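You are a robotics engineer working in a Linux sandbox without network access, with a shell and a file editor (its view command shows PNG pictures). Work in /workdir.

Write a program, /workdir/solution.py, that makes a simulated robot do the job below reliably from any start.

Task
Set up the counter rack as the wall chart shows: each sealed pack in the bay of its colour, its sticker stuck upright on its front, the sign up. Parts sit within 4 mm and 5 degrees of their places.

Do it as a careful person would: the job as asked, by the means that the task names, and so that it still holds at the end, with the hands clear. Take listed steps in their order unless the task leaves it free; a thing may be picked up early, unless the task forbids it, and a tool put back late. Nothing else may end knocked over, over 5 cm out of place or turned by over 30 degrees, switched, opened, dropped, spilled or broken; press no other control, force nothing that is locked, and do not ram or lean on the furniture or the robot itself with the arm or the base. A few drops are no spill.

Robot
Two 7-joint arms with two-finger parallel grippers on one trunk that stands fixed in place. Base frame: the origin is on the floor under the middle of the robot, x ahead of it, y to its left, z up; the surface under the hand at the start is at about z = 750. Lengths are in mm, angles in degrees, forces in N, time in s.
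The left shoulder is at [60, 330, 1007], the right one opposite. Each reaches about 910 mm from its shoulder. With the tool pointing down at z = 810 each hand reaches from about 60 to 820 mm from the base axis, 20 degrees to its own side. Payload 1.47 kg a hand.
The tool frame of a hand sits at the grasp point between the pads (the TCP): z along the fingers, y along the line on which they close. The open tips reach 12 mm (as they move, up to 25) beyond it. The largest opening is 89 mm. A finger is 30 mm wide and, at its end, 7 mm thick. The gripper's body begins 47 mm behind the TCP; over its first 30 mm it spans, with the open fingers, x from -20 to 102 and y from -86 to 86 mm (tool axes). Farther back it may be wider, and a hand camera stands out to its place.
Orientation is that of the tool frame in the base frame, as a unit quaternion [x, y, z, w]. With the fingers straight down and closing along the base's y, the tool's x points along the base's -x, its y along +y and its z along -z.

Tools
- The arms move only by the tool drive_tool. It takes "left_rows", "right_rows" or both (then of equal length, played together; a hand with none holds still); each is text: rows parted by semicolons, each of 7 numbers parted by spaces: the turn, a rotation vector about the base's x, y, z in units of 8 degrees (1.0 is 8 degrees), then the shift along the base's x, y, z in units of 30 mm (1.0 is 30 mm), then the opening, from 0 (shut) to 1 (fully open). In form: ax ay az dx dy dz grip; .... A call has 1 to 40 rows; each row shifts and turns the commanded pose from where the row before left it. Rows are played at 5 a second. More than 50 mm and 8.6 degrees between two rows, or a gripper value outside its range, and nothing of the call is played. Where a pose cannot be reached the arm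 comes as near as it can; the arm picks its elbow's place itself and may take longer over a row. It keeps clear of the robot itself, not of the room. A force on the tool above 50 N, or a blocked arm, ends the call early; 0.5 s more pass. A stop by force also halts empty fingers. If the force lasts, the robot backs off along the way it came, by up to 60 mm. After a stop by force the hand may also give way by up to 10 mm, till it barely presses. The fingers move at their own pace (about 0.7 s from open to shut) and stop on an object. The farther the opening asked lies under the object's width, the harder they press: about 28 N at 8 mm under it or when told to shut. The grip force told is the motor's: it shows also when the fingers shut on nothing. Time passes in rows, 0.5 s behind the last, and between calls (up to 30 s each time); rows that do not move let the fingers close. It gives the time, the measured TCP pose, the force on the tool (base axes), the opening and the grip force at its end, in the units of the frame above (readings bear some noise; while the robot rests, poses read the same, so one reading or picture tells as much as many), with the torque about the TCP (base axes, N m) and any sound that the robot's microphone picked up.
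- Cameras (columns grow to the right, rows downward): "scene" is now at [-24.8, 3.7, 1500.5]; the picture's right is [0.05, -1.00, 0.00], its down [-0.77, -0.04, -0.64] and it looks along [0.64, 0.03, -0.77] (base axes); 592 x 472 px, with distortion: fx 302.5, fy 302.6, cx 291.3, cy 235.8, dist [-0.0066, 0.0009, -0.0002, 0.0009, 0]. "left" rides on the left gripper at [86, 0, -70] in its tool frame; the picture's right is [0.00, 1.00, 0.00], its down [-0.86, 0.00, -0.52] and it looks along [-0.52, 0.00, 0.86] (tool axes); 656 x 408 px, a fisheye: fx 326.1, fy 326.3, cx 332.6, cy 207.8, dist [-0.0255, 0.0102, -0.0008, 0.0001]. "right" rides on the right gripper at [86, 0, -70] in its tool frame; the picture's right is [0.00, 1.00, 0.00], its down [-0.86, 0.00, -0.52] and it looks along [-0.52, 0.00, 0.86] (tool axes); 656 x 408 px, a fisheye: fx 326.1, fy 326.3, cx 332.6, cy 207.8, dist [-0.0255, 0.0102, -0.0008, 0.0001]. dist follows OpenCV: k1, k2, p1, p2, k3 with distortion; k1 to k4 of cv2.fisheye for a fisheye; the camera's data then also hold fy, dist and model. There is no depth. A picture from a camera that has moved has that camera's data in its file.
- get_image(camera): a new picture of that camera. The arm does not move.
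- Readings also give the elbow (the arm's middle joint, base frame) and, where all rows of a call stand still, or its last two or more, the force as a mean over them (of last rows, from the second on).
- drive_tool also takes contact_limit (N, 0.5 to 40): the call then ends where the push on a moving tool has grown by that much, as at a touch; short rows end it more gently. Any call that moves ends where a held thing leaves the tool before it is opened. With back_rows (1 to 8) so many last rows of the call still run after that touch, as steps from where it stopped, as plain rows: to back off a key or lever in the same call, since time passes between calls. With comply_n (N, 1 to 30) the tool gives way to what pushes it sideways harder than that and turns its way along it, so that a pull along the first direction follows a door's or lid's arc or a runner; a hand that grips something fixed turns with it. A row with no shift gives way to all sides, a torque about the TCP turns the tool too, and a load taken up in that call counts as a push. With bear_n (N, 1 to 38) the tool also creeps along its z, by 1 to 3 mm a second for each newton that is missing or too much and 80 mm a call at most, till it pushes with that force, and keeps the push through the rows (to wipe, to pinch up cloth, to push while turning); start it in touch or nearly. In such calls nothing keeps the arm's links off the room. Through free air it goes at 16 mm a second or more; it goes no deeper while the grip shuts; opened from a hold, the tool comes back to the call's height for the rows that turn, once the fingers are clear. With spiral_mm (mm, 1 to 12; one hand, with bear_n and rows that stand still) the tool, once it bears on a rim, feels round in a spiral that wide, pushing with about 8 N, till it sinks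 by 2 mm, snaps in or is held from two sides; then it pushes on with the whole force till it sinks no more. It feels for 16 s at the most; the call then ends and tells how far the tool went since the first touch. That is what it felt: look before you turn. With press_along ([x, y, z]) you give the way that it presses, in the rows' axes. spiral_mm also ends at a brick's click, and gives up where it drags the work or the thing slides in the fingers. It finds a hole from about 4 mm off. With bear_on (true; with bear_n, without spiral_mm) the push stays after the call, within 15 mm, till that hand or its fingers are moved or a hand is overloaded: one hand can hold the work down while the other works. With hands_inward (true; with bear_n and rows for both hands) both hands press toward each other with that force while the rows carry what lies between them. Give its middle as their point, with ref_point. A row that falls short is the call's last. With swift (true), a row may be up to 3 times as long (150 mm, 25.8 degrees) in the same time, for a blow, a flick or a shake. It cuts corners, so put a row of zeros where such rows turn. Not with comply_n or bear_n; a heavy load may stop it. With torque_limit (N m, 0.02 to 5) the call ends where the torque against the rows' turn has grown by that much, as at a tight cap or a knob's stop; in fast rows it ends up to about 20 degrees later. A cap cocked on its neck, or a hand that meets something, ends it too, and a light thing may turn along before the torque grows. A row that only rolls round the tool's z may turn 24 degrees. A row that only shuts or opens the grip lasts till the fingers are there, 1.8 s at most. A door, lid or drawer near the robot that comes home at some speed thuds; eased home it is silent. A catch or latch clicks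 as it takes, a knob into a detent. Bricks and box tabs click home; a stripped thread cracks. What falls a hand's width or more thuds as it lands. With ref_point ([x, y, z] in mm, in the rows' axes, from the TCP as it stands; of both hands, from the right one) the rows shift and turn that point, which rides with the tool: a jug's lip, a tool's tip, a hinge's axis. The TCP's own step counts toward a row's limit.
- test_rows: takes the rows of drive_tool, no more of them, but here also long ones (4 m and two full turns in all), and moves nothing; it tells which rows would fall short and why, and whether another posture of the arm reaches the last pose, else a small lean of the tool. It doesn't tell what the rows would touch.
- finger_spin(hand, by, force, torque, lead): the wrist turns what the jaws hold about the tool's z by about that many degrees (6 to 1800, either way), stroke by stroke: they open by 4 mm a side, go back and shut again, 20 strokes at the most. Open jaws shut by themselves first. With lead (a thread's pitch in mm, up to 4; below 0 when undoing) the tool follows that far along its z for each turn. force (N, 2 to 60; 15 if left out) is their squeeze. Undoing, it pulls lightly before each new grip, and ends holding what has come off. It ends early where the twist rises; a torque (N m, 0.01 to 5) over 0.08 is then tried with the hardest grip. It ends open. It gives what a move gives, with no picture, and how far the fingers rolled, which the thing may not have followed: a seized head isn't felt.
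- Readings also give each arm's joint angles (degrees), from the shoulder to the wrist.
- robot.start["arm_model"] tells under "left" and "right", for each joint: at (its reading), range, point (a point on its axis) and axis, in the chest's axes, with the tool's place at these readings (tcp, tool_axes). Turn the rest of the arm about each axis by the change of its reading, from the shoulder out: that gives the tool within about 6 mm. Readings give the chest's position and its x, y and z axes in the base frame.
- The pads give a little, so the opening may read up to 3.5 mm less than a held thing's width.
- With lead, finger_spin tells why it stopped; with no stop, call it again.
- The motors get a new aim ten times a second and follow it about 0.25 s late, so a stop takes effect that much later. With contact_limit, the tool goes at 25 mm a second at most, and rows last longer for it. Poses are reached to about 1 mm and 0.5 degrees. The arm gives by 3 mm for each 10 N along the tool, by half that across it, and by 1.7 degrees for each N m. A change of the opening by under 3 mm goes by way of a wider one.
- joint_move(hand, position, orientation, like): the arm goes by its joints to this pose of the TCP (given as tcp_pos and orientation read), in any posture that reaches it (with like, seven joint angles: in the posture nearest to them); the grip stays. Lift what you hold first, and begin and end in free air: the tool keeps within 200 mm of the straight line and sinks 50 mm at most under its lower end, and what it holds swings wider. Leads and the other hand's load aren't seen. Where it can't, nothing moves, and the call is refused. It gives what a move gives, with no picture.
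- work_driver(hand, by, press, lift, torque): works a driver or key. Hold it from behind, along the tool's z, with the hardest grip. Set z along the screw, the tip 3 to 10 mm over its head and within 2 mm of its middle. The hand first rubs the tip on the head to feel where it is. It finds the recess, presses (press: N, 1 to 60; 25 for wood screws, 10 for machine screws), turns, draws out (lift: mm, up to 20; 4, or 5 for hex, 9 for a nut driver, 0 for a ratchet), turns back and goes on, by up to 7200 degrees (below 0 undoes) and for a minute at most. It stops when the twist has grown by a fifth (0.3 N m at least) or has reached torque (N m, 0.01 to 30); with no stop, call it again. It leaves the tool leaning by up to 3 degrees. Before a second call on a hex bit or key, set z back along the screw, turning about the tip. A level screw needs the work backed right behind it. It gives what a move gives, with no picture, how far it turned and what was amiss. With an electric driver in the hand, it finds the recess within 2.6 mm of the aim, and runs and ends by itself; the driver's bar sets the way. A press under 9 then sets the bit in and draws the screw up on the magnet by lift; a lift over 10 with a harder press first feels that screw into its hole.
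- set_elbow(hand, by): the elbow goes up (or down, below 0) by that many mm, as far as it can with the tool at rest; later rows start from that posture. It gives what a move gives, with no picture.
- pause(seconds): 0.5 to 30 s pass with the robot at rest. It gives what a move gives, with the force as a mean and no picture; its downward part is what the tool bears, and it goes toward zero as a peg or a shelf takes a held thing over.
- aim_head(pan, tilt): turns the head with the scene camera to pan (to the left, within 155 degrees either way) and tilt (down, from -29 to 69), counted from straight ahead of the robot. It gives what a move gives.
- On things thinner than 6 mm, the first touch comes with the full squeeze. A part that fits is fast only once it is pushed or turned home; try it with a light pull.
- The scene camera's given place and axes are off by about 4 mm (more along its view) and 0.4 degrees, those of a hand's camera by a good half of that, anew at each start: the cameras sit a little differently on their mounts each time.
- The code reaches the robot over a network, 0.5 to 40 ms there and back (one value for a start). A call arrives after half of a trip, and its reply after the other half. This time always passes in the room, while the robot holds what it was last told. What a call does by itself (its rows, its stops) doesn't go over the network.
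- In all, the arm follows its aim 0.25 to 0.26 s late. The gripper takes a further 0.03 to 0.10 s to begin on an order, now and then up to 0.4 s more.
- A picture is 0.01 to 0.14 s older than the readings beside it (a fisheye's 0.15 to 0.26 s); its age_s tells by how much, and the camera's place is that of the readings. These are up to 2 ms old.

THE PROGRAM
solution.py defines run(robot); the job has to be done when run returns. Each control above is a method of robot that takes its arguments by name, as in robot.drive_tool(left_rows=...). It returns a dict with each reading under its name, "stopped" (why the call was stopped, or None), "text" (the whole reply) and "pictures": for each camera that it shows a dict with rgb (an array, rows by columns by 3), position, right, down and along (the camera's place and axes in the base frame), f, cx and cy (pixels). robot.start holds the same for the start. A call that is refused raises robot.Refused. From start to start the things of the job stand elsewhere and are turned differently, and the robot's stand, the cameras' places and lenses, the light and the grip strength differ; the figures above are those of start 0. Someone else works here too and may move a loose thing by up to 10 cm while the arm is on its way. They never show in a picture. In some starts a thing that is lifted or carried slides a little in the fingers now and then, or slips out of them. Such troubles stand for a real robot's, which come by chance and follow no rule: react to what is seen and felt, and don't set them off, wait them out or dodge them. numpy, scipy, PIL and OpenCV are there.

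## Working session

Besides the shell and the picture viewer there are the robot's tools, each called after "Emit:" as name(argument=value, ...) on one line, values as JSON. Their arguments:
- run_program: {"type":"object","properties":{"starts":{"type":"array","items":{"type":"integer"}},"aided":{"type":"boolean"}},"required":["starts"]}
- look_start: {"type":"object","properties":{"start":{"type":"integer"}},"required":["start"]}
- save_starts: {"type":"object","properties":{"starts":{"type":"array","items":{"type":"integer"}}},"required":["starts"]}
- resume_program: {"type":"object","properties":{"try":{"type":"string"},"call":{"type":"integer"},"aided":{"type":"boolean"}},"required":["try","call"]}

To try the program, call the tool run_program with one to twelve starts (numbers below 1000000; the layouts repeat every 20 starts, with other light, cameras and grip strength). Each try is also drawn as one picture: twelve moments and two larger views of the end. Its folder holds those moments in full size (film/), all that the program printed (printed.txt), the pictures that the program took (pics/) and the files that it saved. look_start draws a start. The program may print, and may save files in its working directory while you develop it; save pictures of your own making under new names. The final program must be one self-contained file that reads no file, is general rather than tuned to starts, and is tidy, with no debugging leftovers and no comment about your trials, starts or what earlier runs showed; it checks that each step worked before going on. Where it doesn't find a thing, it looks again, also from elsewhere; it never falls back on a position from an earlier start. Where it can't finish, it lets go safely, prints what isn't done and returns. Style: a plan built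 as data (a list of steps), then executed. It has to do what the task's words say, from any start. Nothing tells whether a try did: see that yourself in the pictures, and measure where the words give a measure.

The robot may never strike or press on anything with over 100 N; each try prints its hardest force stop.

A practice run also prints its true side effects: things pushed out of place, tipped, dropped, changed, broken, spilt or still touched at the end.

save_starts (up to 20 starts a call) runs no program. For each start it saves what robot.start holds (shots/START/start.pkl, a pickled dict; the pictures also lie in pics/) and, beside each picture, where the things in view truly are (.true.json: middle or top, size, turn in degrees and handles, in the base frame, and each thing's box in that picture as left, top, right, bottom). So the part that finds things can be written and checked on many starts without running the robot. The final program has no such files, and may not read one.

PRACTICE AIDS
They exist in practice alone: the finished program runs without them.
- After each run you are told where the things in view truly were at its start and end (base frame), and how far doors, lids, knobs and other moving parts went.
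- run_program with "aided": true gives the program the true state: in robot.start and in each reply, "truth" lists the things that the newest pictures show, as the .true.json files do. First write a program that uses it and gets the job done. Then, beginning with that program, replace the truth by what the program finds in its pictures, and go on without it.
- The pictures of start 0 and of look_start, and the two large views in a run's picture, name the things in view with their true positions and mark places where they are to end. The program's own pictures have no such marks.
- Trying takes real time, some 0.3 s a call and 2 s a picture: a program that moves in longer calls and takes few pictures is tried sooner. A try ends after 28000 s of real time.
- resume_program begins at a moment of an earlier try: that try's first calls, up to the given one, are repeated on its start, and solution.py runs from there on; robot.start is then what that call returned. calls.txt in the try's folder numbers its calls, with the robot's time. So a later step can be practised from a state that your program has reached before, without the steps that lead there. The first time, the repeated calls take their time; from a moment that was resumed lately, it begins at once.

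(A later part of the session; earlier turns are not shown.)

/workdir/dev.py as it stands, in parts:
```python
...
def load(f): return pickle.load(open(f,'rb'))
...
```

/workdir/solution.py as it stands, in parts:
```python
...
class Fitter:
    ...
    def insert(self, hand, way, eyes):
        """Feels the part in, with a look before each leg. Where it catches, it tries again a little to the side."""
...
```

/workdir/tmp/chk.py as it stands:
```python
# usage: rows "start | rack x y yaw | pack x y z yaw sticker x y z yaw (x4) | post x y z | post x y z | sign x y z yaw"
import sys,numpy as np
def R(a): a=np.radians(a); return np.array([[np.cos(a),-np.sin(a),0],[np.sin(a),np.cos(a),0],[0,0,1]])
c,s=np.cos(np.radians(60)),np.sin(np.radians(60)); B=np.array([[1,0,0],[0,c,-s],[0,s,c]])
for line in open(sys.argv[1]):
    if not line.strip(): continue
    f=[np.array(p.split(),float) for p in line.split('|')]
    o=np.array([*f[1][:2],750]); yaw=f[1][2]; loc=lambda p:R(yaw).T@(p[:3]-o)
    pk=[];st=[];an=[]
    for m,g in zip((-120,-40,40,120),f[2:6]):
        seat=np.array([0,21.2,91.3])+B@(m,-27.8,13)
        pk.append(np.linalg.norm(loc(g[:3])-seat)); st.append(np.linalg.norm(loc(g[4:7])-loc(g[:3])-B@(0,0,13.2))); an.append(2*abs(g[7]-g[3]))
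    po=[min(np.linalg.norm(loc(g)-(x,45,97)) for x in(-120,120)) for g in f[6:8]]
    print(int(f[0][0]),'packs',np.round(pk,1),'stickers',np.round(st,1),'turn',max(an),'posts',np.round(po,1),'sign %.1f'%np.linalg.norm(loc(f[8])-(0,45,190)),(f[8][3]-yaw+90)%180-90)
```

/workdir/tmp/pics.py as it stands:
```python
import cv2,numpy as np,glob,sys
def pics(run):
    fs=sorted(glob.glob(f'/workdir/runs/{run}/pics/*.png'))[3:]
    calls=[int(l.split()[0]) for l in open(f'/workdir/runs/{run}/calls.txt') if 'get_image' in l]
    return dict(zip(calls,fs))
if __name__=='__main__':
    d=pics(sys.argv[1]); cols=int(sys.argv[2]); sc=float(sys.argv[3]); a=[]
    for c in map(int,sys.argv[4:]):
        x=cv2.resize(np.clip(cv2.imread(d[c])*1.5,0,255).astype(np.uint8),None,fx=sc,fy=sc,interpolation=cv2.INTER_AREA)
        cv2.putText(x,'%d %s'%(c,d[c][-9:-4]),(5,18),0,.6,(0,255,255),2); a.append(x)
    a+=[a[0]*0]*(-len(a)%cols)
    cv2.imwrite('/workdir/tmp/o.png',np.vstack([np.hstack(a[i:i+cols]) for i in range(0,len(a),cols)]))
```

Emit:
run_program(starts=[212,213,214,215,216,217,218,219,220,221,222,223])

```text
start 212: the program ran to its end; ended at 670 s after 377 calls; force stops 0; side effects: none; picture: runs/058_start212/film.png
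truly, at the start (base frame, mm): counter rack middle [688.0, -26.0, 796.0], turned -90.0 degrees; sealed tart pack middle [596.0, 268.0, 763.0], turned -179.0 degrees; tart sticker middle [695.0, -314.0, 805.0], turned -83.0 degrees; sealed pillow biscuit pack middle [543.0, 131.0, 763.0], turned 112.0 degrees; pillow biscuit sticker middle [707.0, -413.0, 805.0], turned -83.0 degrees; sealed berry biscuit pack middle [516.0, 297.0, 763.0], turned 175.0 degrees; berry biscuit sticker middle [690.0, -264.0, 805.0], turned -83.0 degrees; sealed matcha biscuit pack middle [692.0, 232.0, 763.0], turned -176.0 degrees; matcha biscuit sticker middle [701.0, -364.0, 805.0], turned -83.0 degrees; sign post middle [520.0, -40.0, 757.0], turned -135.0 degrees; sign post middle [580.0, -44.0, 757.0], turned -121.0 degrees; shop sign middle [535.0, -274.0, 776.0], turned -109.0 degrees; sticker stand middle [698.0, -339.0, 780.0], turned -83.0 degrees; mix label middle [785.0, -280.0, 750.0], turned -78.0 degrees; tart label middle [835.0, -265.0, 750.0], turned -98.0 degrees
truly, at the end (base frame, mm): counter rack middle [688.0, -26.0, 796.0], turned -90.0 degrees; sealed tart pack middle [685.0, 95.0, 824.0], turned -90.0 degrees; tart sticker middle [673.0, 94.0, 831.0], turned -90.0 degrees; sealed pillow biscuit pack middle [684.0, 14.0, 824.0], turned -90.0 degrees; pillow biscuit sticker middle [672.0, 15.0, 830.0], turned -90.0 degrees; sealed berry biscuit pack middle [684.0, -66.0, 824.0], turned -90.0 degrees; berry biscuit sticker middle [673.0, -66.0, 831.0], turned -90.0 degrees; sealed matcha biscuit pack middle [684.0, -146.0, 824.0], turned -90.0 degrees; matcha biscuit sticker middle [673.0, -148.0, 832.0], turned -90.0 degrees; sign post middle [733.0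, 94.0, 847.0], turned -90.0 degrees; sign post middle [733.0, -146.0, 847.0], turned 90.0 degrees; shop sign middle [734.0, -26.0, 940.0], turned -90.0 degrees; batch card middle [270.0, 778.0, 871.0], turned -4.0 degrees; rubber stamp middle [320.0, 948.0, 909.0], turned 5.0 degrees

start 213: the program ran to its end; ended at 712 s after 402 calls; force stops 0; side effects: none; picture: runs/058_start213/film.png
truly, at the start (base frame, mm): counter rack middle [571.0, -8.0, 796.0], turned -86.0 degrees; sealed tart pack middle [515.0, 270.0, 763.0], turned -179.0 degrees; tart sticker middle [564.0, -317.0, 805.0], turned -92.0 degrees; sealed pillow biscuit pack middle [414.0, 161.0, 763.0], turned 172.0 degrees; pillow biscuit sticker middle [560.0, -417.0, 805.0], turned -92.0 degrees; sealed berry biscuit pack middle [406.0, 313.0, 763.0], turned 174.0 degrees; berry biscuit sticker middle [565.0, -267.0, 805.0], turned -92.0 degrees; sealed matcha biscuit pack middle [600.0, 242.0, 763.0], turned -178.0 degrees; matcha biscuit sticker middle [562.0, -367.0, 805.0], turned -92.0 degrees; sign post middle [400.0, -87.0, 757.0], turned -129.0 degrees; sign post middle [466.0, -63.0, 757.0], turned -123.0 degrees; shop sign middle [466.0, -331.0, 776.0], turned -89.0 degrees; sticker stand middle [563.0, -342.0, 780.0], turned -92.0 degrees; mix label middle [685.0, -280.0, 750.0], turned -78.0 degrees; backing paper middle [685.0, -280.0, 750.0], turned -78.0 degrees; tart label middle [735.0, -265.0, 750.0], turned -98.0 degrees
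truly, at the end (base frame, mm): counter rack middle [571.0, -8.0, 796.0], turned -86.0 degrees; sealed tart pack middle [558.0, 112.0, 824.0], turned -86.0 degrees; tart sticker middle [547.0, 111.0, 830.0], turned -85.0 degrees; sealed pillow biscuit pack middle [565.0, 30.0, 824.0], turned -86.0 degrees; pillow biscuit sticker middle [553.0, 29.0, 831.0], turned -86.0 degrees; sealed berry biscuit pack middle [571.0, -48.0, 824.0], turned -86.0 degrees; berry biscuit sticker middle [559.0, -51.0, 830.0], turned -85.0 degrees; sealed matcha biscuit pack middle [577.0, -127.0, 824.0], turned -86.0 degrees; matcha biscuit sticker middle [566.0, -129.0, 832.0], turned -85.0 degrees; sign post middle [607.0, 115.0, 847.0], turned -86.0 degrees; sign post middle [625.0, -125.0, 847.0], turned 94.0 degrees; shop sign middle [617.0, -4.0, 940.0], turned -86.0 degrees; sticker stand middle [563.0, -342.0, 780.0], turned -92.0 degrees
seat the first pack: the fingers didn't get round the berry pack

start 214: the program ran to its end; ended at 660 s after 370 calls; force stops 0; side effects: none; picture: runs/058_start214/film.png
truly, at the start (base frame, mm): counter rack middle [527.0, -38.0, 796.0], turned -93.0 degrees; sealed tart pack middle [457.0, 295.0, 763.0], turned -179.0 degrees; tart sticker middle [561.0, -314.0, 805.0], turned -100.0 degrees; sealed pillow biscuit pack middle [386.0, 138.0, 763.0], turned -175.0 degrees; pillow biscuit sticker middle [543.0, -413.0, 805.0], turned -100.0 degrees; sealed berry biscuit pack middle [358.0, 306.0, 763.0], turned 19.0 degrees; berry biscuit sticker middle [570.0, -265.0, 805.0], turned -100.0 degrees; sealed matcha biscuit pack middle [544.0, 258.0, 763.0], turned -179.0 degrees; matcha biscuit sticker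 middle [552.0, -364.0, 805.0], turned -100.0 degrees; sign post middle [343.0, -26.0, 757.0], turned -128.0 degrees; sign post middle [428.0, -34.0, 757.0], turned -125.0 degrees; shop sign middle [378.0, -326.0, 776.0], turned 107.0 degrees; sticker stand middle [557.0, -339.0, 780.0], turned -100.0 degrees; mix label middle [635.0, -280.0, 750.0], turned -78.0 degrees; tongs middle [650.0, -75.0, 765.0], turned -84.0 degrees; weighing bowl middle [670.0, 270.0, 784.0], turned -90.0 degrees
truly, at the end (base frame, mm): counter rack middle [527.0, -39.0, 796.0], turned -93.0 degrees; sealed tart pack middle [530.0, 82.0, 824.0], turned -93.0 degrees; tart sticker middle [519.0, 83.0, 831.0], turned -93.0 degrees; sealed pillow biscuit pack middle [526.0, 3.0, 824.0], turned -93.0 degrees; pillow biscuit sticker middle [514.0, 2.0, 831.0], turned -93.0 degrees; sealed berry biscuit pack middle [521.0, -77.0, 824.0], turned -93.0 degrees; berry biscuit sticker middle [510.0, -77.0, 831.0], turned -93.0 degrees; sealed matcha biscuit pack middle [517.0, -157.0, 824.0], turned -93.0 degrees; matcha biscuit sticker middle [507.0, -156.0, 832.0], turned -93.0 degrees; sign post middle [579.0, 79.0, 847.0], turned -93.0 degrees; sign post middle [566.0, -161.0, 847.0], turned 87.0 degrees; shop sign middle [572.0, -41.0, 940.0], turned 87.0 degrees; sticker stand middle [557.0, -339.0, 780.0], turned -100.0 degrees

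start 215: the program ran to its end; ended at 655 s after 367 calls; force stops 0; side effects: none; picture: runs/058_start215/film.png
truly, at the start (base frame, mm): counter rack middle [668.0, -33.0, 796.0], turned -88.0 degrees; sealed tart pack middle [604.0, 270.0, 763.0], turned -178.0 degrees; tart sticker middle [706.0, -297.0, 805.0], turned -99.0 degrees; sealed pillow biscuit pack middle [521.0, 153.0, 763.0], turned 73.0 degrees; pillow biscuit sticker middle [691.0, -396.0, 805.0], turned -99.0 degrees; sealed berry biscuit pack middle [512.0, 323.0, 763.0], turned 176.0 degrees; berry biscuit sticker middle [714.0, -247.0, 805.0], turned -99.0 degrees; sealed matcha biscuit pack middle [692.0, 216.0, 763.0], turned -180.0 degrees; matcha biscuit sticker middle [699.0, -346.0, 805.0], turned -99.0 degrees; sign post middle [486.0, -88.0, 757.0], turned -122.0 degrees; sign post middle [547.0, -80.0, 757.0], turned -120.0 degrees; shop sign middle [608.0, -356.0, 776.0], turned -99.0 degrees; sticker stand middle [702.0, -322.0, 780.0], turned -99.0 degrees; mix label middle [785.0, -280.0, 750.0], turned -78.0 degrees; tart label middle [835.0, -265.0, 750.0], turned -98.0 degrees
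truly, at the end (base frame, mm): counter rack middle [668.0, -33.0, 796.0], turned -88.0 degrees; sealed tart pack middle [660.0, 87.0, 824.0], turned -88.0 degrees; tart sticker middle [650.0, 88.0, 833.0], turned -88.0 degrees; sealed pillow biscuit pack middle [663.0, 6.0, 824.0], turned -88.0 degrees; pillow biscuit sticker middle [652.0, 8.0, 831.0], turned -88.0 degrees; sealed berry biscuit pack middle [666.0, -73.0, 824.0], turned -88.0 degrees; berry biscuit sticker middle [656.0, -73.0, 833.0], turned -88.0 degrees; sealed matcha biscuit pack middle [669.0, -153.0, 824.0], turned -88.0 degrees; matcha biscuit sticker middle [658.0, -151.0, 832.0], turned -88.0 degrees; sign post middle [709.0, 89.0, 847.0], turned -88.0 degrees; sign post middle [717.0, -151.0, 847.0], turned 92.0 degrees; shop sign middle [713.0, -31.0, 940.0], turned -88.0 degrees; batch card middle [270.0, 778.0, 871.0], turned -4.0 degrees; rubber stamp middle [320.0, 948.0, 909.0], turned 5.0 degrees

start 216: the program ran to its end; ended at 675 s after 394 calls; force stops 0; side effects: none; picture: runs/058_start216/film.png
truly, at the start (base frame, mm): counter rack middle [601.0, -17.0, 796.0], turned -92.0 degrees; sealed tart pack middle [555.0, 243.0, 763.0], turned 168.0 degrees; tart sticker middle [578.0, -341.0, 805.0], turned -73.0 degrees; sealed pillow biscuit pack middle [463.0, 126.0, 763.0], turned -170.0 degrees; pillow biscuit sticker middle [608.0, -436.0, 805.0], turned -73.0 degrees; sealed berry biscuit pack middle [458.0, 309.0, 763.0], turned -170.0 degrees; berry biscuit sticker middle [563.0, -293.0, 805.0], turned -73.0 degrees; sealed matcha biscuit pack middle [649.0, 279.0, 763.0], turned -180.0 degrees; matcha biscuit sticker middle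 [593.0, -388.0, 805.0], turned -73.0 degrees; sign post middle [448.0, -36.0, 757.0], turned -120.0 degrees; sign post middle [506.0, -45.0, 757.0], turned -123.0 degrees; shop sign middle [447.0, -271.0, 776.0], turned -85.0 degrees; sticker stand middle [586.0, -364.0, 780.0], turned -73.0 degrees
truly, at the end (base frame, mm): counter rack middle [602.0, -17.0, 796.0], turned -92.0 degrees; sealed tart pack middle [602.0, 103.0, 824.0], turned -92.0 degrees; tart sticker middle [591.0, 103.0, 831.0], turned -92.0 degrees; sealed pillow biscuit pack middle [599.0, 23.0, 824.0], turned -92.0 degrees; pillow biscuit sticker middle [589.0, 25.0, 832.0], turned -92.0 degrees; sealed berry biscuit pack middle [597.0, -56.0, 824.0], turned -92.0 degrees; berry biscuit sticker middle [585.0, -57.0, 831.0], turned -92.0 degrees; sealed matcha biscuit pack middle [594.0, -134.0, 824.0], turned -92.0 degrees; matcha biscuit sticker middle [583.0, -134.0, 832.0], turned -92.0 degrees; sign post middle [651.0, 102.0, 847.0], turned -92.0 degrees; sign post middle [642.0, -139.0, 847.0], turned 88.0 degrees; shop sign middle [647.0, -19.0, 940.0], turned -92.0 degrees; sticker stand middle [586.0, -365.0, 780.0], turned -73.0 degrees
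stand the right post: the right hand didn't arrive (stopped in row 8 (right hand): the held thing left the tool; the commanded pose is now the measured one)

start 217: the program ran to its end; ended at 704 s after 398 calls; force stops 0; side effects: none; picture: runs/058_start217/film.png
truly, at the start (base frame, mm): counter rack middle [522.0, -2.0, 796.0], turned -85.0 degrees; sealed tart pack middle [435.0, 340.0, 763.0], turned -175.0 degrees; tart sticker middle [501.0, -267.0, 805.0], turned -106.0 degrees; sealed pillow biscuit pack middle [379.0, 200.0, 763.0], turned 155.0 degrees; pillow biscuit sticker middle [474.0, -363.0, 805.0], turned -106.0 degrees; sealed berry biscuit pack middle [353.0, 356.0, 763.0], turned -176.0 degrees; berry biscuit sticker middle [515.0, -219.0, 805.0], turned -106.0 degrees; sealed matcha biscuit pack middle [543.0, 280.0, 763.0], turned -180.0 degrees; matcha biscuit sticker middle [487.0, -315.0, 805.0], turned -106.0 degrees; sign post middle [359.0, 19.0, 757.0], turned -131.0 degrees; sign post middle [421.0, -39.0, 757.0], turned -113.0 degrees; shop sign middle [388.0, -279.0, 776.0], turned -93.0 degrees; sticker stand middle [494.0, -291.0, 780.0], turned -106.0 degrees; mix label middle [635.0, -230.0, 750.0], turned -78.0 degrees; tart label middle [685.0, -215.0, 750.0], turned -98.0 degrees; tongs middle [650.0, -25.0, 765.0], turned -84.0 degrees
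truly, at the end (base frame, mm): counter rack middle [523.0, -2.0, 796.0], turned -85.0 degrees; sealed tart pack middle [509.0, 118.0, 824.0], turned -85.0 degrees; tart sticker middle [499.0, 117.0, 832.0], turned -86.0 degrees; sealed pillow biscuit pack middle [516.0, 37.0, 824.0], turned -85.0 degrees; pillow biscuit sticker middle [505.0, 37.0, 831.0], turned -85.0 degrees; sealed berry biscuit pack middle [522.0, -43.0, 824.0], turned -85.0 degrees; berry biscuit sticker middle [511.0, -44.0, 831.0], turned -86.0 degrees; sealed matcha biscuit pack middle [529.0, -120.0, 824.0], turned -85.0 degrees; matcha biscuit sticker middle [518.0, -121.0, 831.0], turned -85.0 degrees; sign post middle [558.0, 122.0, 847.0], turned -85.0 degrees; sign post middle [578.0, -117.0, 847.0], turned 95.0 degrees; shop sign middle [568.0, 2.0, 940.0], turned -85.0 degrees; blue marker pen middle [647.0, -738.0, 822.0], turned -57.0 degrees; sticker stand middle [494.0, -291.0, 780.0], turned -106.0 degrees
seat the first pack: the fingers didn't get round the berry pack

start 218: the program ran to its end; ended at 628 s after 359 calls; force stops 0; side effects: none; picture: runs/058_start218/film.png
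truly, at the start (base frame, mm): counter rack middle [677.0, 69.0, 796.0], turned -90.0 degrees; sealed tart pack middle [609.0, 400.0, 763.0], turned -12.0 degrees; tart sticker middle [697.0, -196.0, 805.0], turned -97.0 degrees; sealed pillow biscuit pack middle [518.0, 258.0, 763.0], turned 173.0 degrees; pillow biscuit sticker middle [685.0, -296.0, 805.0], turned -97.0 degrees; sealed berry biscuit pack middle [505.0, 399.0, 763.0], turned 170.0 degrees; berry biscuit sticker middle [704.0, -147.0, 805.0], turned -97.0 degrees; sealed matcha biscuit pack middle [698.0, 353.0, 763.0], turned 178.0 degrees; matcha biscuit sticker middle [691.0, -246.0, 805.0], turned -97.0 degrees; sign post middle [496.0, 72.0, 757.0], turned -116.0 degrees; sign post middle [547.0, 60.0, 757.0], turned -125.0 degrees; shop sign middle [543.0, -177.0, 776.0], turned -73.0 degrees; sticker stand middle [694.0, -221.0, 780.0], turned -97.0 degrees; mix label middle [785.0, -180.0, 750.0], turned -78.0 degrees
truly, at the end (base frame, mm): counter rack middle [678.0, 69.0, 796.0], turned -90.0 degrees; sealed tart pack middle [673.0, 188.0, 824.0], turned -90.0 degrees; tart sticker middle [662.0, 189.0, 832.0], turned -89.0 degrees; sealed pillow biscuit pack middle [674.0, 109.0, 824.0], turned -90.0 degrees; pillow biscuit sticker middle [662.0, 110.0, 831.0], turned -90.0 degrees; sealed berry biscuit pack middle [674.0, 30.0, 824.0], turned -90.0 degrees; berry biscuit sticker middle [663.0, 31.0, 832.0], turned -90.0 degrees; sealed matcha biscuit pack middle [675.0, -49.0, 824.0], turned -90.0 degrees; matcha biscuit sticker middle [664.0, -49.0, 832.0], turned -90.0 degrees; sign post middle [722.0, 190.0, 847.0], turned -90.0 degrees; sign post middle [723.0, -50.0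, 847.0], turned -90.0 degrees; shop sign middle [723.0, 70.0, 940.0], turned -90.0 degrees
truly, parts that move: kitchen scale tare button slides from 0 (shut) to 2 (open) mm: -0 at the start, -0 to -0 on the way, -0 at the end

start 219: the program ran to its end; ended at 687 s after 387 calls; force stops 0; side effects: none; picture: runs/058_start219/film.png
truly, at the start (base frame, mm): counter rack middle [578.0, -3.0, 796.0], turned -90.0 degrees; sealed tart pack middle [512.0, 293.0, 763.0], turned -178.0 degrees; tart sticker middle [590.0, -305.0, 805.0], turned -102.0 degrees; sealed pillow biscuit pack middle [435.0, 158.0, 763.0], turned 138.0 degrees; pillow biscuit sticker middle [568.0, -403.0, 805.0], turned -102.0 degrees; sealed berry biscuit pack middle [422.0, 314.0, 763.0], turned 175.0 degrees; berry biscuit sticker middle [601.0, -256.0, 805.0], turned -102.0 degrees; sealed matcha biscuit pack middle [593.0, 249.0, 763.0], turned 171.0 degrees; matcha biscuit sticker middle [579.0, -354.0, 805.0], turned -102.0 degrees; sign post middle [414.0, -16.0, 757.0], turned -117.0 degrees; sign post middle [462.0, -27.0, 757.0], turned -121.0 degrees; shop sign middle [439.0, -272.0, 776.0], turned -75.0 degrees; sticker stand middle [584.0, -330.0, 780.0], turned -102.0 degrees; weighing bowl middle [720.0, 270.0, 784.0], turned -90.0 degrees; mix label middle [685.0, -280.0, 750.0], turned -78.0 degrees; tongs middle [700.0, -75.0, 765.0], turned -84.0 degrees
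truly, at the end (base frame, mm): counter rack middle [579.0, -3.0, 796.0], turned -90.0 degrees; sealed tart pack middle [576.0, 117.0, 824.0], turned -90.0 degrees; tart sticker middle [564.0, 117.0, 830.0], turned -91.0 degrees; sealed pillow biscuit pack middle [575.0, 37.0, 824.0], turned -90.0 degrees; pillow biscuit sticker middle [563.0, 36.0, 829.0], turned -90.0 degrees; sealed berry biscuit pack middle [575.0, -41.0, 824.0], turned -90.0 degrees; berry biscuit sticker middle [563.0, -43.0, 829.0], turned -90.0 degrees; sealed matcha biscuit pack middle [574.0, -121.0, 824.0], turned -90.0 degrees; matcha biscuit sticker middle [562.0, -123.0, 830.0], turned -91.0 degrees; sign post middle [625.0, 117.0, 847.0], turned -90.0 degrees; sign post middle [623.0, -123.0, 847.0], turned 90.0 degrees; shop sign middle [624.0, -2.0, 940.0], turned -91.0 degrees
seat the third pack: the fingers didn't get round the tart pack

start 220: the program ran to its end; ended at 635 s after 360 calls; force stops 0; side effects: none; picture: runs/058_start220/film.png
truly, at the start (base frame, mm): counter rack middle [601.0, 83.0, 796.0], turned -91.0 degrees; sealed tart pack middle [560.0, 411.0, 763.0], turned -176.0 degrees; tart sticker middle [621.0, -212.0, 805.0], turned -85.0 degrees; sealed pillow biscuit pack middle [482.0, 229.0, 763.0], turned -173.0 degrees; pillow biscuit sticker middle [629.0, -312.0, 805.0], turned -85.0 degrees; sealed berry biscuit pack middle [459.0, 392.0, 763.0], turned 175.0 degrees; berry biscuit sticker middle [617.0, -162.0, 805.0], turned -85.0 degrees; sealed matcha biscuit pack middle [644.0, 352.0, 763.0], turned 177.0 degrees; matcha biscuit sticker middle [625.0, -262.0, 805.0], turned -85.0 degrees; sign post middle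 [445.0, 56.0, 757.0], turned -131.0 degrees; sign post middle [497.0, 17.0, 757.0], turned -143.0 degrees; shop sign middle [507.0, -229.0, 776.0], turned -94.0 degrees; weighing bowl middle [770.0, 370.0, 784.0], turned -90.0 degrees; sticker stand middle [623.0, -237.0, 780.0], turned -85.0 degrees
truly, at the end (base frame, mm): counter rack middle [602.0, 83.0, 796.0], turned -91.0 degrees; sealed tart pack middle [601.0, 204.0, 824.0], turned -91.0 degrees; tart sticker middle [589.0, 203.0, 831.0], turned -91.0 degrees; sealed pillow biscuit pack middle [599.0, 123.0, 824.0], turned -91.0 degrees; pillow biscuit sticker middle [587.0, 125.0, 829.0], turned -91.0 degrees; sealed berry biscuit pack middle [597.0, 45.0, 824.0], turned -91.0 degrees; berry biscuit sticker middle [586.0, 44.0, 831.0], turned -91.0 degrees; sealed matcha biscuit pack middle [595.0, -34.0, 824.0], turned -91.0 degrees; matcha biscuit sticker middle [584.0, -34.0, 831.0], turned -91.0 degrees; sign post middle [649.0, 202.0, 847.0], turned -91.0 degrees; sign post middle [644.0, -38.0, 847.0], turned 89.0 degrees; shop sign middle [647.0, 83.0, 940.0], turned -91.0 degrees

start 221: the program ran to its end; ended at 680 s after 391 calls; force stops 0; side effects: none; picture: runs/058_start221/film.png
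truly, at the start (base frame, mm): counter rack middle [515.0, 51.0, 796.0], turned -87.0 degrees; sealed tart pack middle [461.0, 412.0, 763.0], turned -175.0 degrees; tart sticker middle [477.0, -229.0, 805.0], turned -82.0 degrees; sealed pillow biscuit pack middle [357.0, 243.0, 763.0], turned -175.0 degrees; pillow biscuit sticker middle [491.0, -328.0, 805.0], turned -82.0 degrees; sealed berry biscuit pack middle [364.0, 408.0, 763.0], turned 20.0 degrees; berry biscuit sticker middle [470.0, -179.0, 805.0], turned -82.0 degrees; sealed matcha biscuit pack middle [548.0, 329.0, 763.0], turned 177.0 degrees; matcha biscuit sticker middle [484.0, -278.0, 805.0], turned -82.0 degrees; sign post middle [369.0, 18.0, 757.0], turned -132.0 degrees; sign post middle [409.0, 81.0, 757.0], turned -135.0 degrees; shop sign middle [374.0, -226.0, 776.0], turned -85.0 degrees; sticker stand middle [481.0, -253.0, 780.0], turned -82.0 degrees; mix label middle [635.0, -180.0, 750.0], turned -78.0 degrees; tart label middle [685.0, -165.0, 750.0], turned -98.0 degrees; tongs middle [650.0, 25.0, 765.0], turned -84.0 degrees
truly, at the end (base frame, mm): counter rack middle [516.0, 51.0, 796.0], turned -87.0 degrees; sealed tart pack middle [505.0, 171.0, 824.0], turned -87.0 degrees; tart sticker middle [494.0, 171.0, 831.0], turned -87.0 degrees; sealed pillow biscuit pack middle [510.0, 91.0, 824.0], turned -87.0 degrees; pillow biscuit sticker middle [498.0, 90.0, 830.0], turned -87.0 degrees; sealed berry biscuit pack middle [514.0, 12.0, 824.0], turned -87.0 degrees; berry biscuit sticker middle [503.0, 12.0, 830.0], turned -87.0 degrees; sealed matcha biscuit pack middle [519.0, -68.0, 824.0], turned -87.0 degrees; matcha biscuit sticker middle [508.0, -68.0, 831.0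], turned -87.0 degrees; sign post middle [554.0, 174.0, 847.0], turned -87.0 degrees; sign post middle [567.0, -66.0, 847.0], turned 93.0 degrees; shop sign middle [561.0, 54.0, 940.0], turned -87.0 degrees; blue marker pen middle [647.0, -688.0, 822.0], turned -57.0 degrees; mesh pen holder middle [620.0, -716.0, 796.0], turned -86.0 degrees

start 222: the program ran to its end; ended at 622 s after 358 calls; force stops 0; side effects: none; picture: runs/058_start222/film.png
truly, at the start (base frame, mm): counter rack middle [576.0, 125.0, 796.0], turned -88.0 degrees; sealed tart pack middle [516.0, 441.0, 763.0], turned -179.0 degrees; tart sticker middle [563.0, -195.0, 805.0], turned -97.0 degrees; sealed pillow biscuit pack middle [454.0, 294.0, 763.0], turned -180.0 degrees; pillow biscuit sticker middle [551.0, -294.0, 805.0], turned -97.0 degrees; sealed berry biscuit pack middle [424.0, 449.0, 763.0], turned 171.0 degrees; berry biscuit sticker middle [569.0, -145.0, 805.0], turned -97.0 degrees; sealed matcha biscuit pack middle [598.0, 403.0, 763.0], turned 178.0 degrees; matcha biscuit sticker middle [557.0, -244.0, 805.0], turned -97.0 degrees; sign post middle [385.0, 109.0, 757.0], turned -142.0 degrees; sign post middle [476.0, 121.0, 757.0], turned -134.0 degrees; shop sign middle [423.0, -123.0, 776.0], turned -104.0 degrees; weighing bowl middle [720.0, 420.0, 784.0], turned -90.0 degrees; sticker stand middle [560.0, -220.0, 780.0], turned -97.0 degrees; tongs middle [700.0, 75.0, 765.0], turned -84.0 degrees; pillow biscuit middle [832.0, 196.0, 759.0], turned -42.0 degrees
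truly, at the end (base frame, mm): counter rack middle [576.0, 125.0, 796.0], turned -88.0 degrees; sealed tart pack middle [568.0, 244.0, 824.0], turned -88.0 degrees; tart sticker middle [557.0, 243.0, 831.0], turned -88.0 degrees; sealed pillow biscuit pack middle [571.0, 164.0, 824.0], turned -88.0 degrees; pillow biscuit sticker middle [560.0, 165.0, 832.0], turned -89.0 degrees; sealed berry biscuit pack middle [574.0, 85.0, 824.0], turned -88.0 degrees; berry biscuit sticker middle [563.0, 84.0, 832.0], turned -89.0 degrees; sealed matcha biscuit pack middle [577.0, 4.0, 824.0], turned -88.0 degrees; matcha biscuit sticker middle [565.0, 5.0, 830.0], turned -88.0 degrees; sign post middle [617.0, 247.0, 847.0], turned -88.0 degrees; sign post middle [625.0, 7.0, 847.0], turned 92.0 degrees; shop sign middle [621.0, 127.0, 940.0], turned -88.0 degrees; blue marker pen middle [697.0, -638.0, 822.0], turned -57.0 degrees

start 223: the program ran to its end; ended at 631 s after 357 calls; force stops 0; side effects: none; picture: runs/058_start223/film.png
truly, at the start (base frame, mm): counter rack middle [534.0, 38.0, 796.0], turned -89.0 degrees; sealed tart pack middle [469.0, 369.0, 763.0], turned -176.0 degrees; tart sticker middle [500.0, -260.0, 805.0], turned -108.0 degrees; sealed pillow biscuit pack middle [371.0, 193.0, 763.0], turned 60.0 degrees; pillow biscuit sticker middle [469.0, -355.0, 805.0], turned -108.0 degrees; sealed berry biscuit pack middle [355.0, 370.0, 763.0], turned 12.0 degrees; berry biscuit sticker middle [515.0, -213.0, 805.0], turned -108.0 degrees; sealed matcha biscuit pack middle [548.0, 303.0, 763.0], turned 178.0 degrees; matcha biscuit sticker middle [484.0, -308.0, 805.0], turned -108.0 degrees; sign post middle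 [344.0, -41.0, 757.0], turned -116.0 degrees; sign post middle [414.0, -13.0, 757.0], turned -122.0 degrees; shop sign middle [389.0, -290.0, 776.0], turned -97.0 degrees; sticker stand middle [492.0, -284.0, 780.0], turned -108.0 degrees; mix label middle [635.0, -230.0, 750.0], turned -78.0 degrees; weighing bowl middle [670.0, 320.0, 784.0], turned -90.0 degrees; tart label middle [685.0, -215.0, 750.0], turned -98.0 degrees
truly, at the end (base frame, mm): counter rack middle [535.0, 38.0, 796.0], turned -89.0 degrees; sealed tart pack middle [530.0, 158.0, 824.0], turned -89.0 degrees; tart sticker middle [518.0, 158.0, 830.0], turned -89.0 degrees; sealed pillow biscuit pack middle [531.0, 79.0, 824.0], turned -89.0 degrees; pillow biscuit sticker middle [519.0, 78.0, 830.0], turned -89.0 degrees; sealed berry biscuit pack middle [532.0, -1.0, 824.0], turned -89.0 degrees; berry biscuit sticker middle [520.0, -1.0, 831.0], turned -89.0 degrees; sealed matcha biscuit pack middle [533.0, -80.0, 824.0], turned -89.0 degrees; matcha biscuit sticker middle [521.0, -82.0, 830.0], turned -89.0 degrees; sign post middle [578.0, 158.0, 847.0], turned -89.0 degrees; sign post middle [582.0, -82.0, 847.0], turned 91.0 degrees; shop sign middle [581.0, 39.0, 940.0], turned -89.0 degrees; blue marker pen middle [647.0, -738.0, 822.0], turned -57.0 degrees; sticker stand middle [492.0, -284.0, 780.0], turned -108.0 degrees
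```

```bash
cd /workdir; cmp solution.py runs/058_start212/solution.py && echo same
cat > tmp/r058.txt <<'E'
212|688 -26 -90|685 95 824 -90 673 94 831 -90|684 14 824 -90 672 15 830 -90|684 -66 824 -90 673 -66 831 -90|684 -146 824 -90 673 -148 832 -90|733 94 847|733 -146 847|734 -26 940 -90
213|571 -8 -86|558 112 824 -86 547 111 830 -85|565 30 824 -86 553 29 831 -86|571 -48 824 -86 559 -51 830 -85|577 -127 824 -86 566 -129 832 -85|607 115 847|625 -125 847|617 -4 940 -86
214|527 -39 -93|530 82 824 -93 519 83 831 -93|526 3 824 -93 514 2 831 -93|521 -77 824 -93 510 -77 831 -93|517 -157 824 -93 507 -156 832 -93|579 79 847|566 -161 847|572 -41 940 87
215|668 -33 -88|660 87 824 -88 650 88 833 -88|663 6 824 -88 652 8 831 -88|666 -73 824 -88 656 -73 833 -88|669 -153 824 -88 658 -151 832 -88|709 89 847|717 -151 847|713 -31 940 -88
216|602 -17 -92|602 103 824 -92 591 103 831 -92|599 23 824 -92 589 25 832 -92|597 -56 824 -92 585 -57 831 -92|594 -134 824 -92 583 -134 832 -92|651 102 847|642 -139 847|647 -19 940 -92
217|523 -2 -85|509 118 824 -85 499 117 832 -86|516 37 824 -85 505 37 831 -85|522 -43 824 -85 511 -44 831 -86|529 -120 824 -85 518 -121 831 -85|558 122 847|578 -117 847|568 2 940 -85
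218|678 69 -90|673 188 824 -90 662 189 832 -89|674 109 824 -90 662 110 831 -90|674 30 824 -90 663 31 832 -90|675 -49 824 -90 664 -49 832 -90|722 190 847|723 -50 847|723 70 940 -90
219|579 -3 -90|576 117 824 -90 564 117 830 -91|575 37 824 -90 563 36 829 -90|575 -41 824 -90 563 -43 829 -90|574 -121 824 -90 562 -123 830 -91|625 117 847|623 -123 847|624 -2 940 -91
220|602 83 -91|601 204 824 -91 589 203 831 -91|599 123 824 -91 587 125 829 -91|597 45 824 -91 586 44 831 -91|595 -34 824 -91 584 -34 831 -91|649 202 847|644 -38 847|647 83 940 -91
221|516 51 -87|505 171 824 -87 494 171 831 -87|510 91 824 -87 498 90 830 -87|514 12 824 -87 503 12 830 -87|519 -68 824 -87 508 -68 831 -87|554 174 847|567 -66 847|561 54 940 -87
222|576 125 -88|568 244 824 -88 557 243 831 -88|571 164 824 -88 560 165 832 -89|574 85 824 -88 563 84 832 -89|577 4 824 -88 565 5 830 -88|617 247 847|625 7 847|621 127 940 -88
223|535 38 -89|530 158 824 -89 518 158 830 -89|531 79 824 -89 519 78 830 -89|532 -1 824 -89 520 -1 831 -89|533 -80 824 -89 521 -82 830 -89|578 158 847|582 -82 847|581 39 940 -89
E
python3 tmp/chk.py tmp/r058.txt
python3 - <<'E'
import sys,cv2,numpy as np; sys.path.insert(0,'tmp')
from pics import pics
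a=[]
for s in (213,217,219):
    run=f'058_start{s}'; d=pics(run); cs=sorted(d)
    r=[c for c in cs if 'right' in d[c]][1]   # first picture of the second survey
    i=cs.index(r)
    for c in cs[i-2:i]+[cs[i+2]]:
        x=np.clip(cv2.imread(d[c])*1.4,0,255).astype(np.uint8); x=cv2.resize(x,None,fx=.75,fy=.75,interpolation=cv2.INTER_AREA)
        cv2.putText(x,f'{s} {c}',(5,18),0,.6,(0,255,255),2); a.append(x)
cv2.imwrite('tmp/o.png',np.vstack([np.hstack(a[i:i+3]) for i in range(0,9,3)]))
E
grep -nE 'open\(|pickle|truth|start[ _]?[0-9]|trial|debug' solution.py; awk 'length>130' solution.py | wc -l
```

```text
same
212 packs [1.4 0.3 0.3 0.3] stickers [1.2 1.3 0.6 2.5] turn 0.0 posts [0. 0.] sign 1.0 0.0
213 packs [0.9 1.8 1.2 1.9] stickers [0.8 0.7 2.4 1.9] turn 2.0 posts [0.5 0.9] sign 1.4 0.0
214 packs [1.2 2.1 1.8 1.7] stickers [0.7 1.7 0.8 2. ] turn 0.0 posts [0.9 0.4] sign 0.4 0.0
215 packs [0.4 0.9 0.6 0.8] stickers [3.1 2.5 2.8 2.8] turn 0.0 posts [0.5 0.4] sign 0.4 0.0
216 packs [0.4 0.5 0.9 2.8] stickers [0.7 2.6 1.6 1.5] turn 0.0 posts [0.7 0.9] sign 0.4 0.0
217 packs [0.9 0.7 1.  2. ] stickers [2.  1.1 0.6 0.6] turn 2.0 posts [0.8 0.7] sign 0.2 0.0
218 packs [1.5 0.3 1.  2.2] stickers [1.8 1.2 1.8 1.5] turn 2.0 posts [1.4 1. ] sign 1.0 0.0
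219 packs [1.  0.3 2.  2.3] stickers [0.8 2.  2.6 2.2] turn 2.0 posts [1. 1.] sign 1.0 -1.0
220 packs [1.3 0.4 2.  3.1] stickers [1.4 2.5 1.3 0.6] turn 0.0 posts [0.2 0.9] sign 0.8 0.0
221 packs [0.9 0.4 1.2 1.3] stickers [0.8 0.9 0.9 0.8] turn 0.0 posts [1.  0.5] sign 0.6 0.0
222 packs [0.8 0.9 0.6 1.2] stickers [0.8 2.  1.6 1.6] turn 2.0 posts [0.5 0.4] sign 0.4 0.0
223 packs [1.1 1.3 1.1 2.1] stickers [0.9 1.2 0.7 2. ] turn 0.0 posts [0.8 0.8] sign 1.0 0.0
0
```

View /workdir/tmp/o.png

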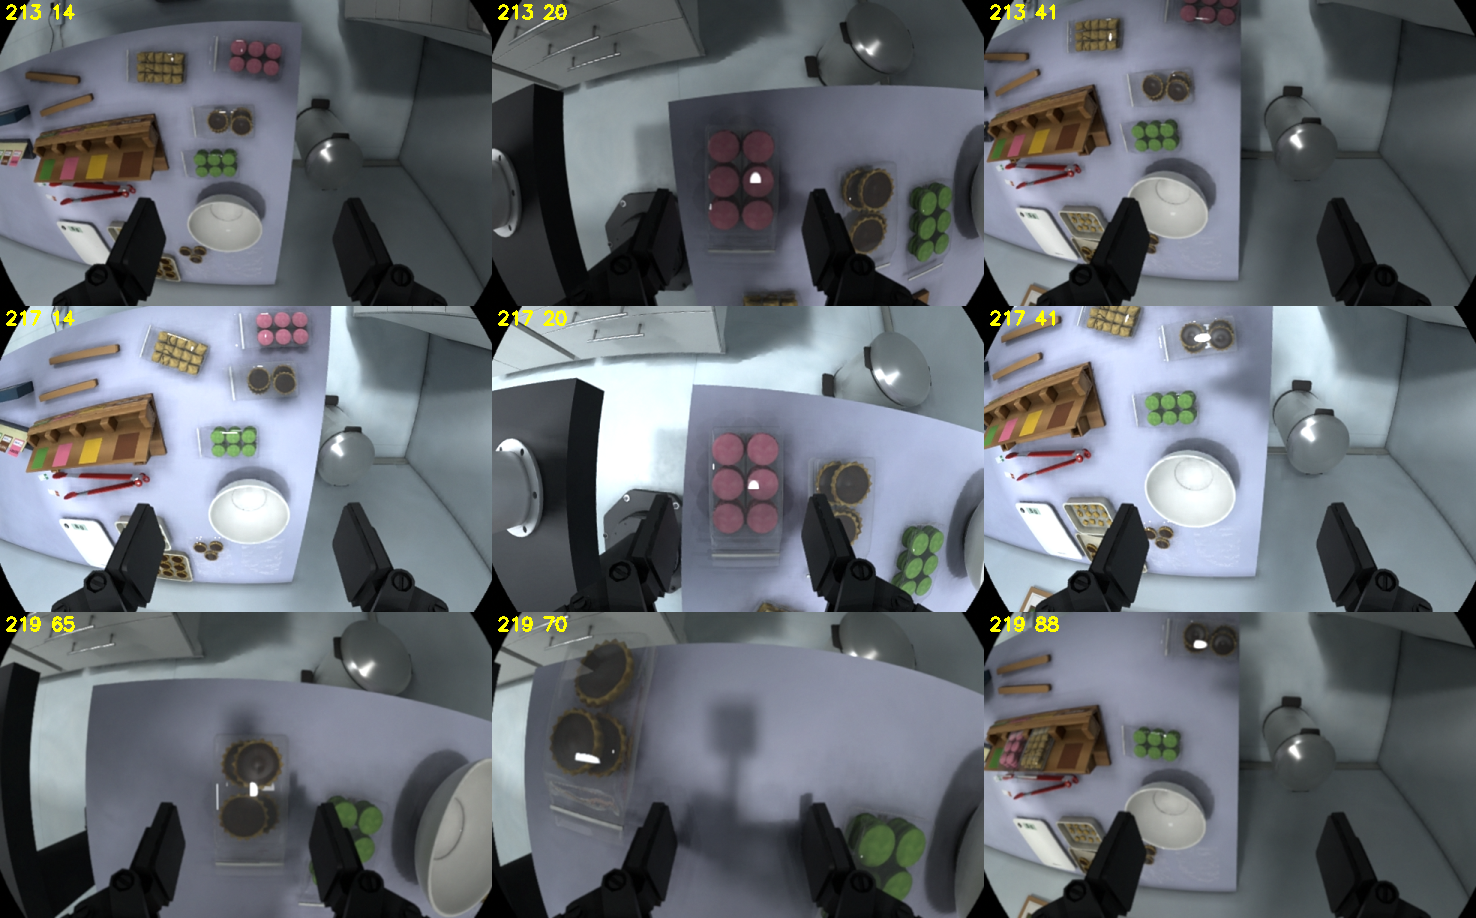

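View /workdir/runs/058_start214/film.png

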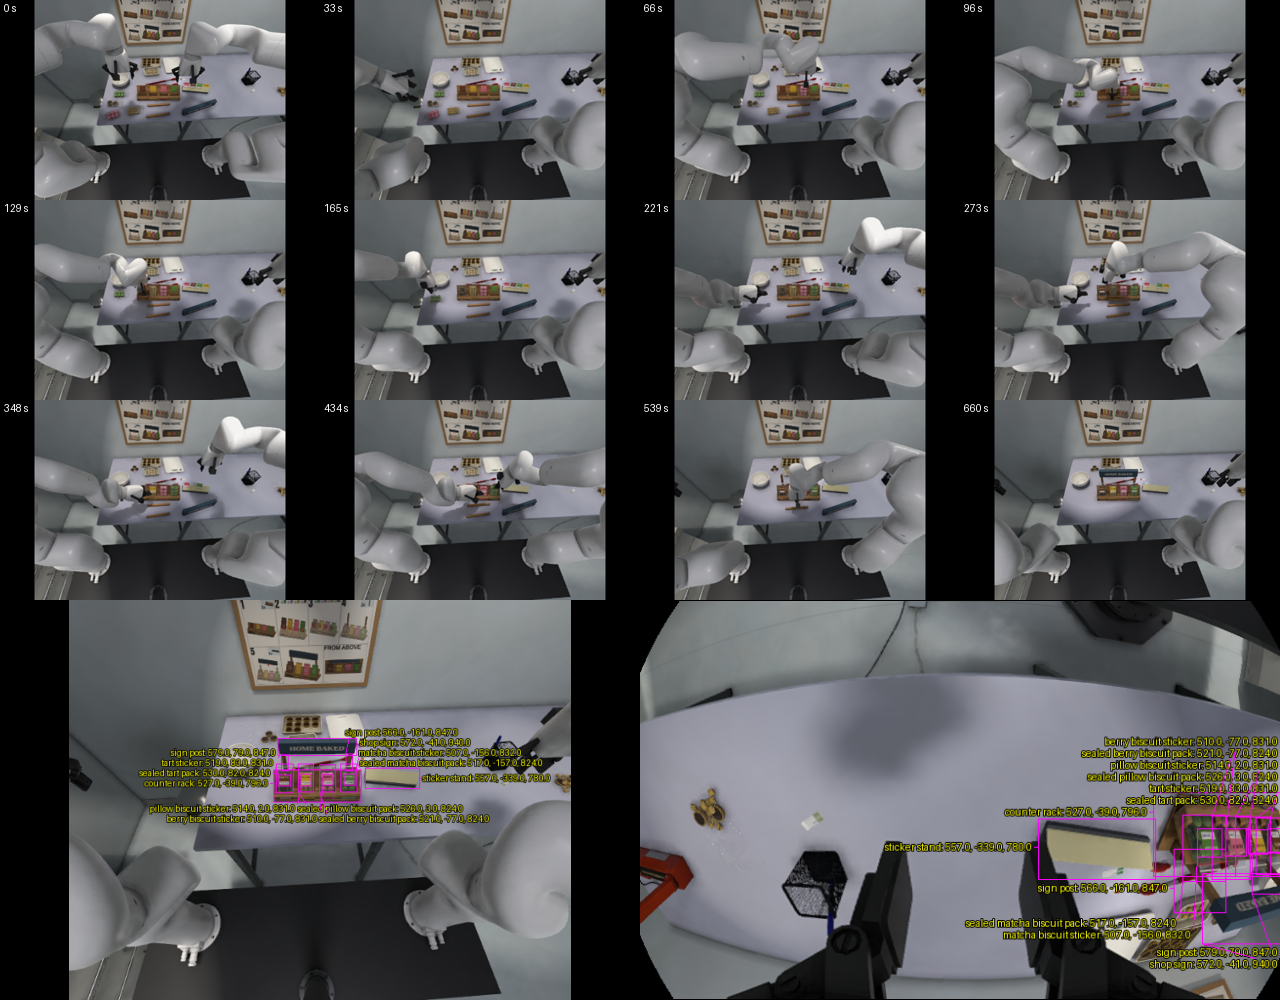

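```bash
cd /workdir; python3 - <<'E'
import sys,cv2,json,numpy as np; sys.path.insert(0,'tmp')
from pics import pics
a=[]
def add(s,d,c):
    x=np.clip(cv2.imread(d[c])*1.4,0,255).astype(np.uint8); x=cv2.resize(x,None,fx=.75,fy=.75,interpolation=cv2.INTER_AREA)
    cv2.putText(x,f'{s} {c}',(5,18),0,.6,(0,255,255),2); a.append(x)
for s in (213,217):
    d=pics(f'058_start{s}'); cs=sorted(d); i=cs.index(41)
    for c in (20,cs[i-1],cs[i+1]): add(s,d,c)
d=pics('058_start216'); cs=sorted(d)
i=[k for k,c in enumerate(cs) if c>200 and abs(json.load(open(d[c][:-4]+'.json'))['position'][2]-1120)<8][0]
for c in (cs[i-1],cs[i],cs[i+1]): add(216,d,c)
cv2.imwrite('tmp/o.png',np.vstack([np.hstack(a[i:i+3]) for i in range(0,9,3)]))
E
```

```text
(no output)
```

View /workdir/tmp/o.png

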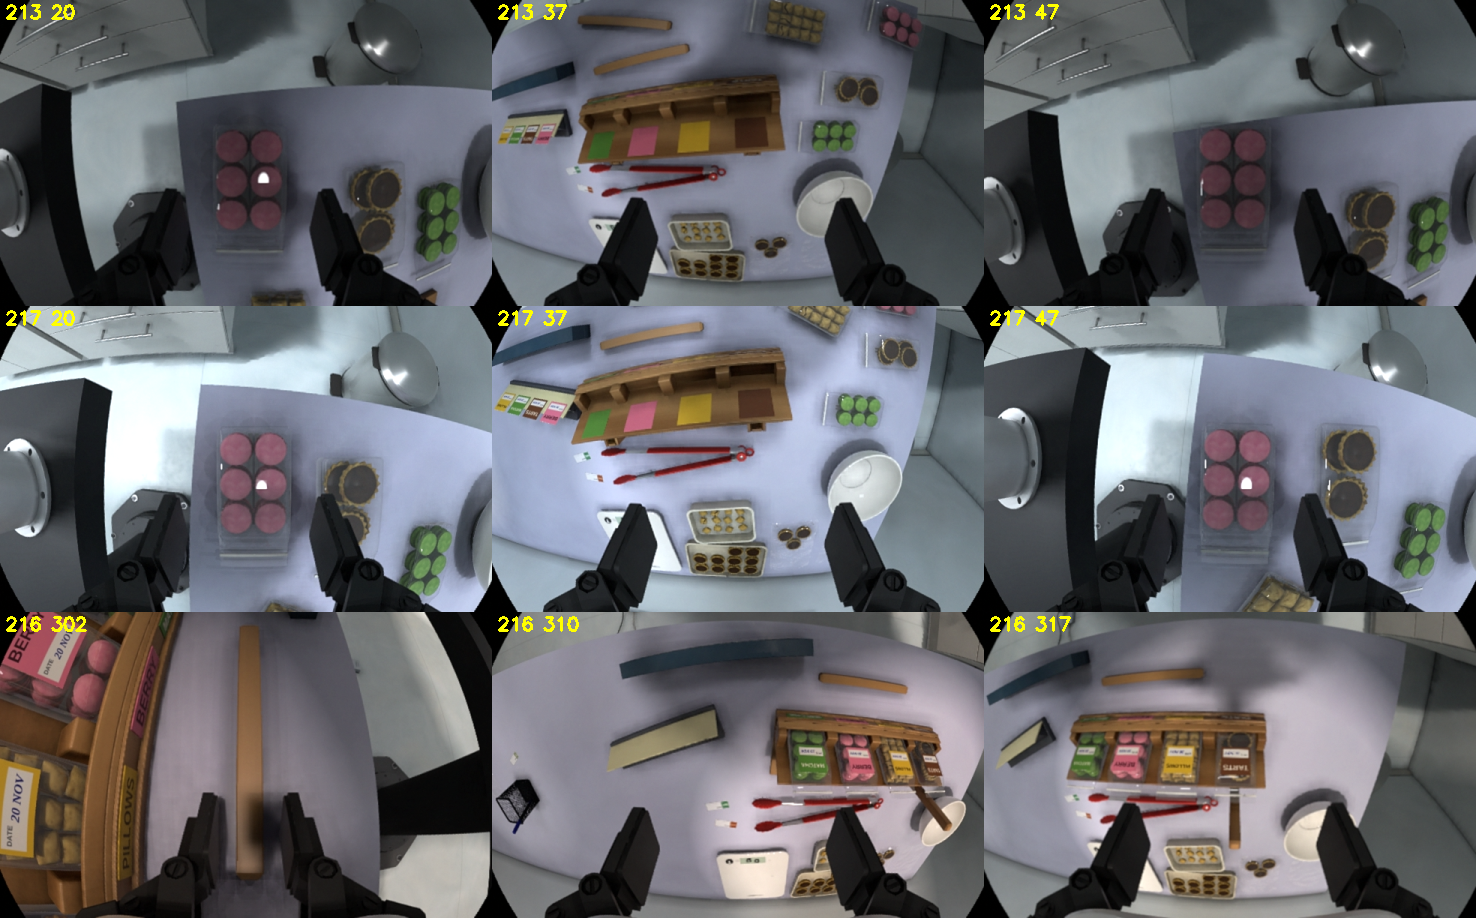

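```bash
cd /workdir && cmp solution.py tmp/solution_057.py && echo identical && python3 -m py_compile solution.py && echo compiles && wc -l solution.py && grep -nE "open\(|pickle|np\.load|imread|imwrite|truth|\.save\(" solution.py; grep -nE "^(import|from) " solution.py
```

```text
identical
compiles
1688 solution.py
6:import copy
7:import itertools
8:from collections import Counter, namedtuple
9:from contextlib import suppress
10:from functools import cached_property
12:import cv2
13:import numpy as np
14:from scipy import ndimage
15:from scipy.spatial import ConvexHull
16:from scipy.spatial.transform import Rotation
```

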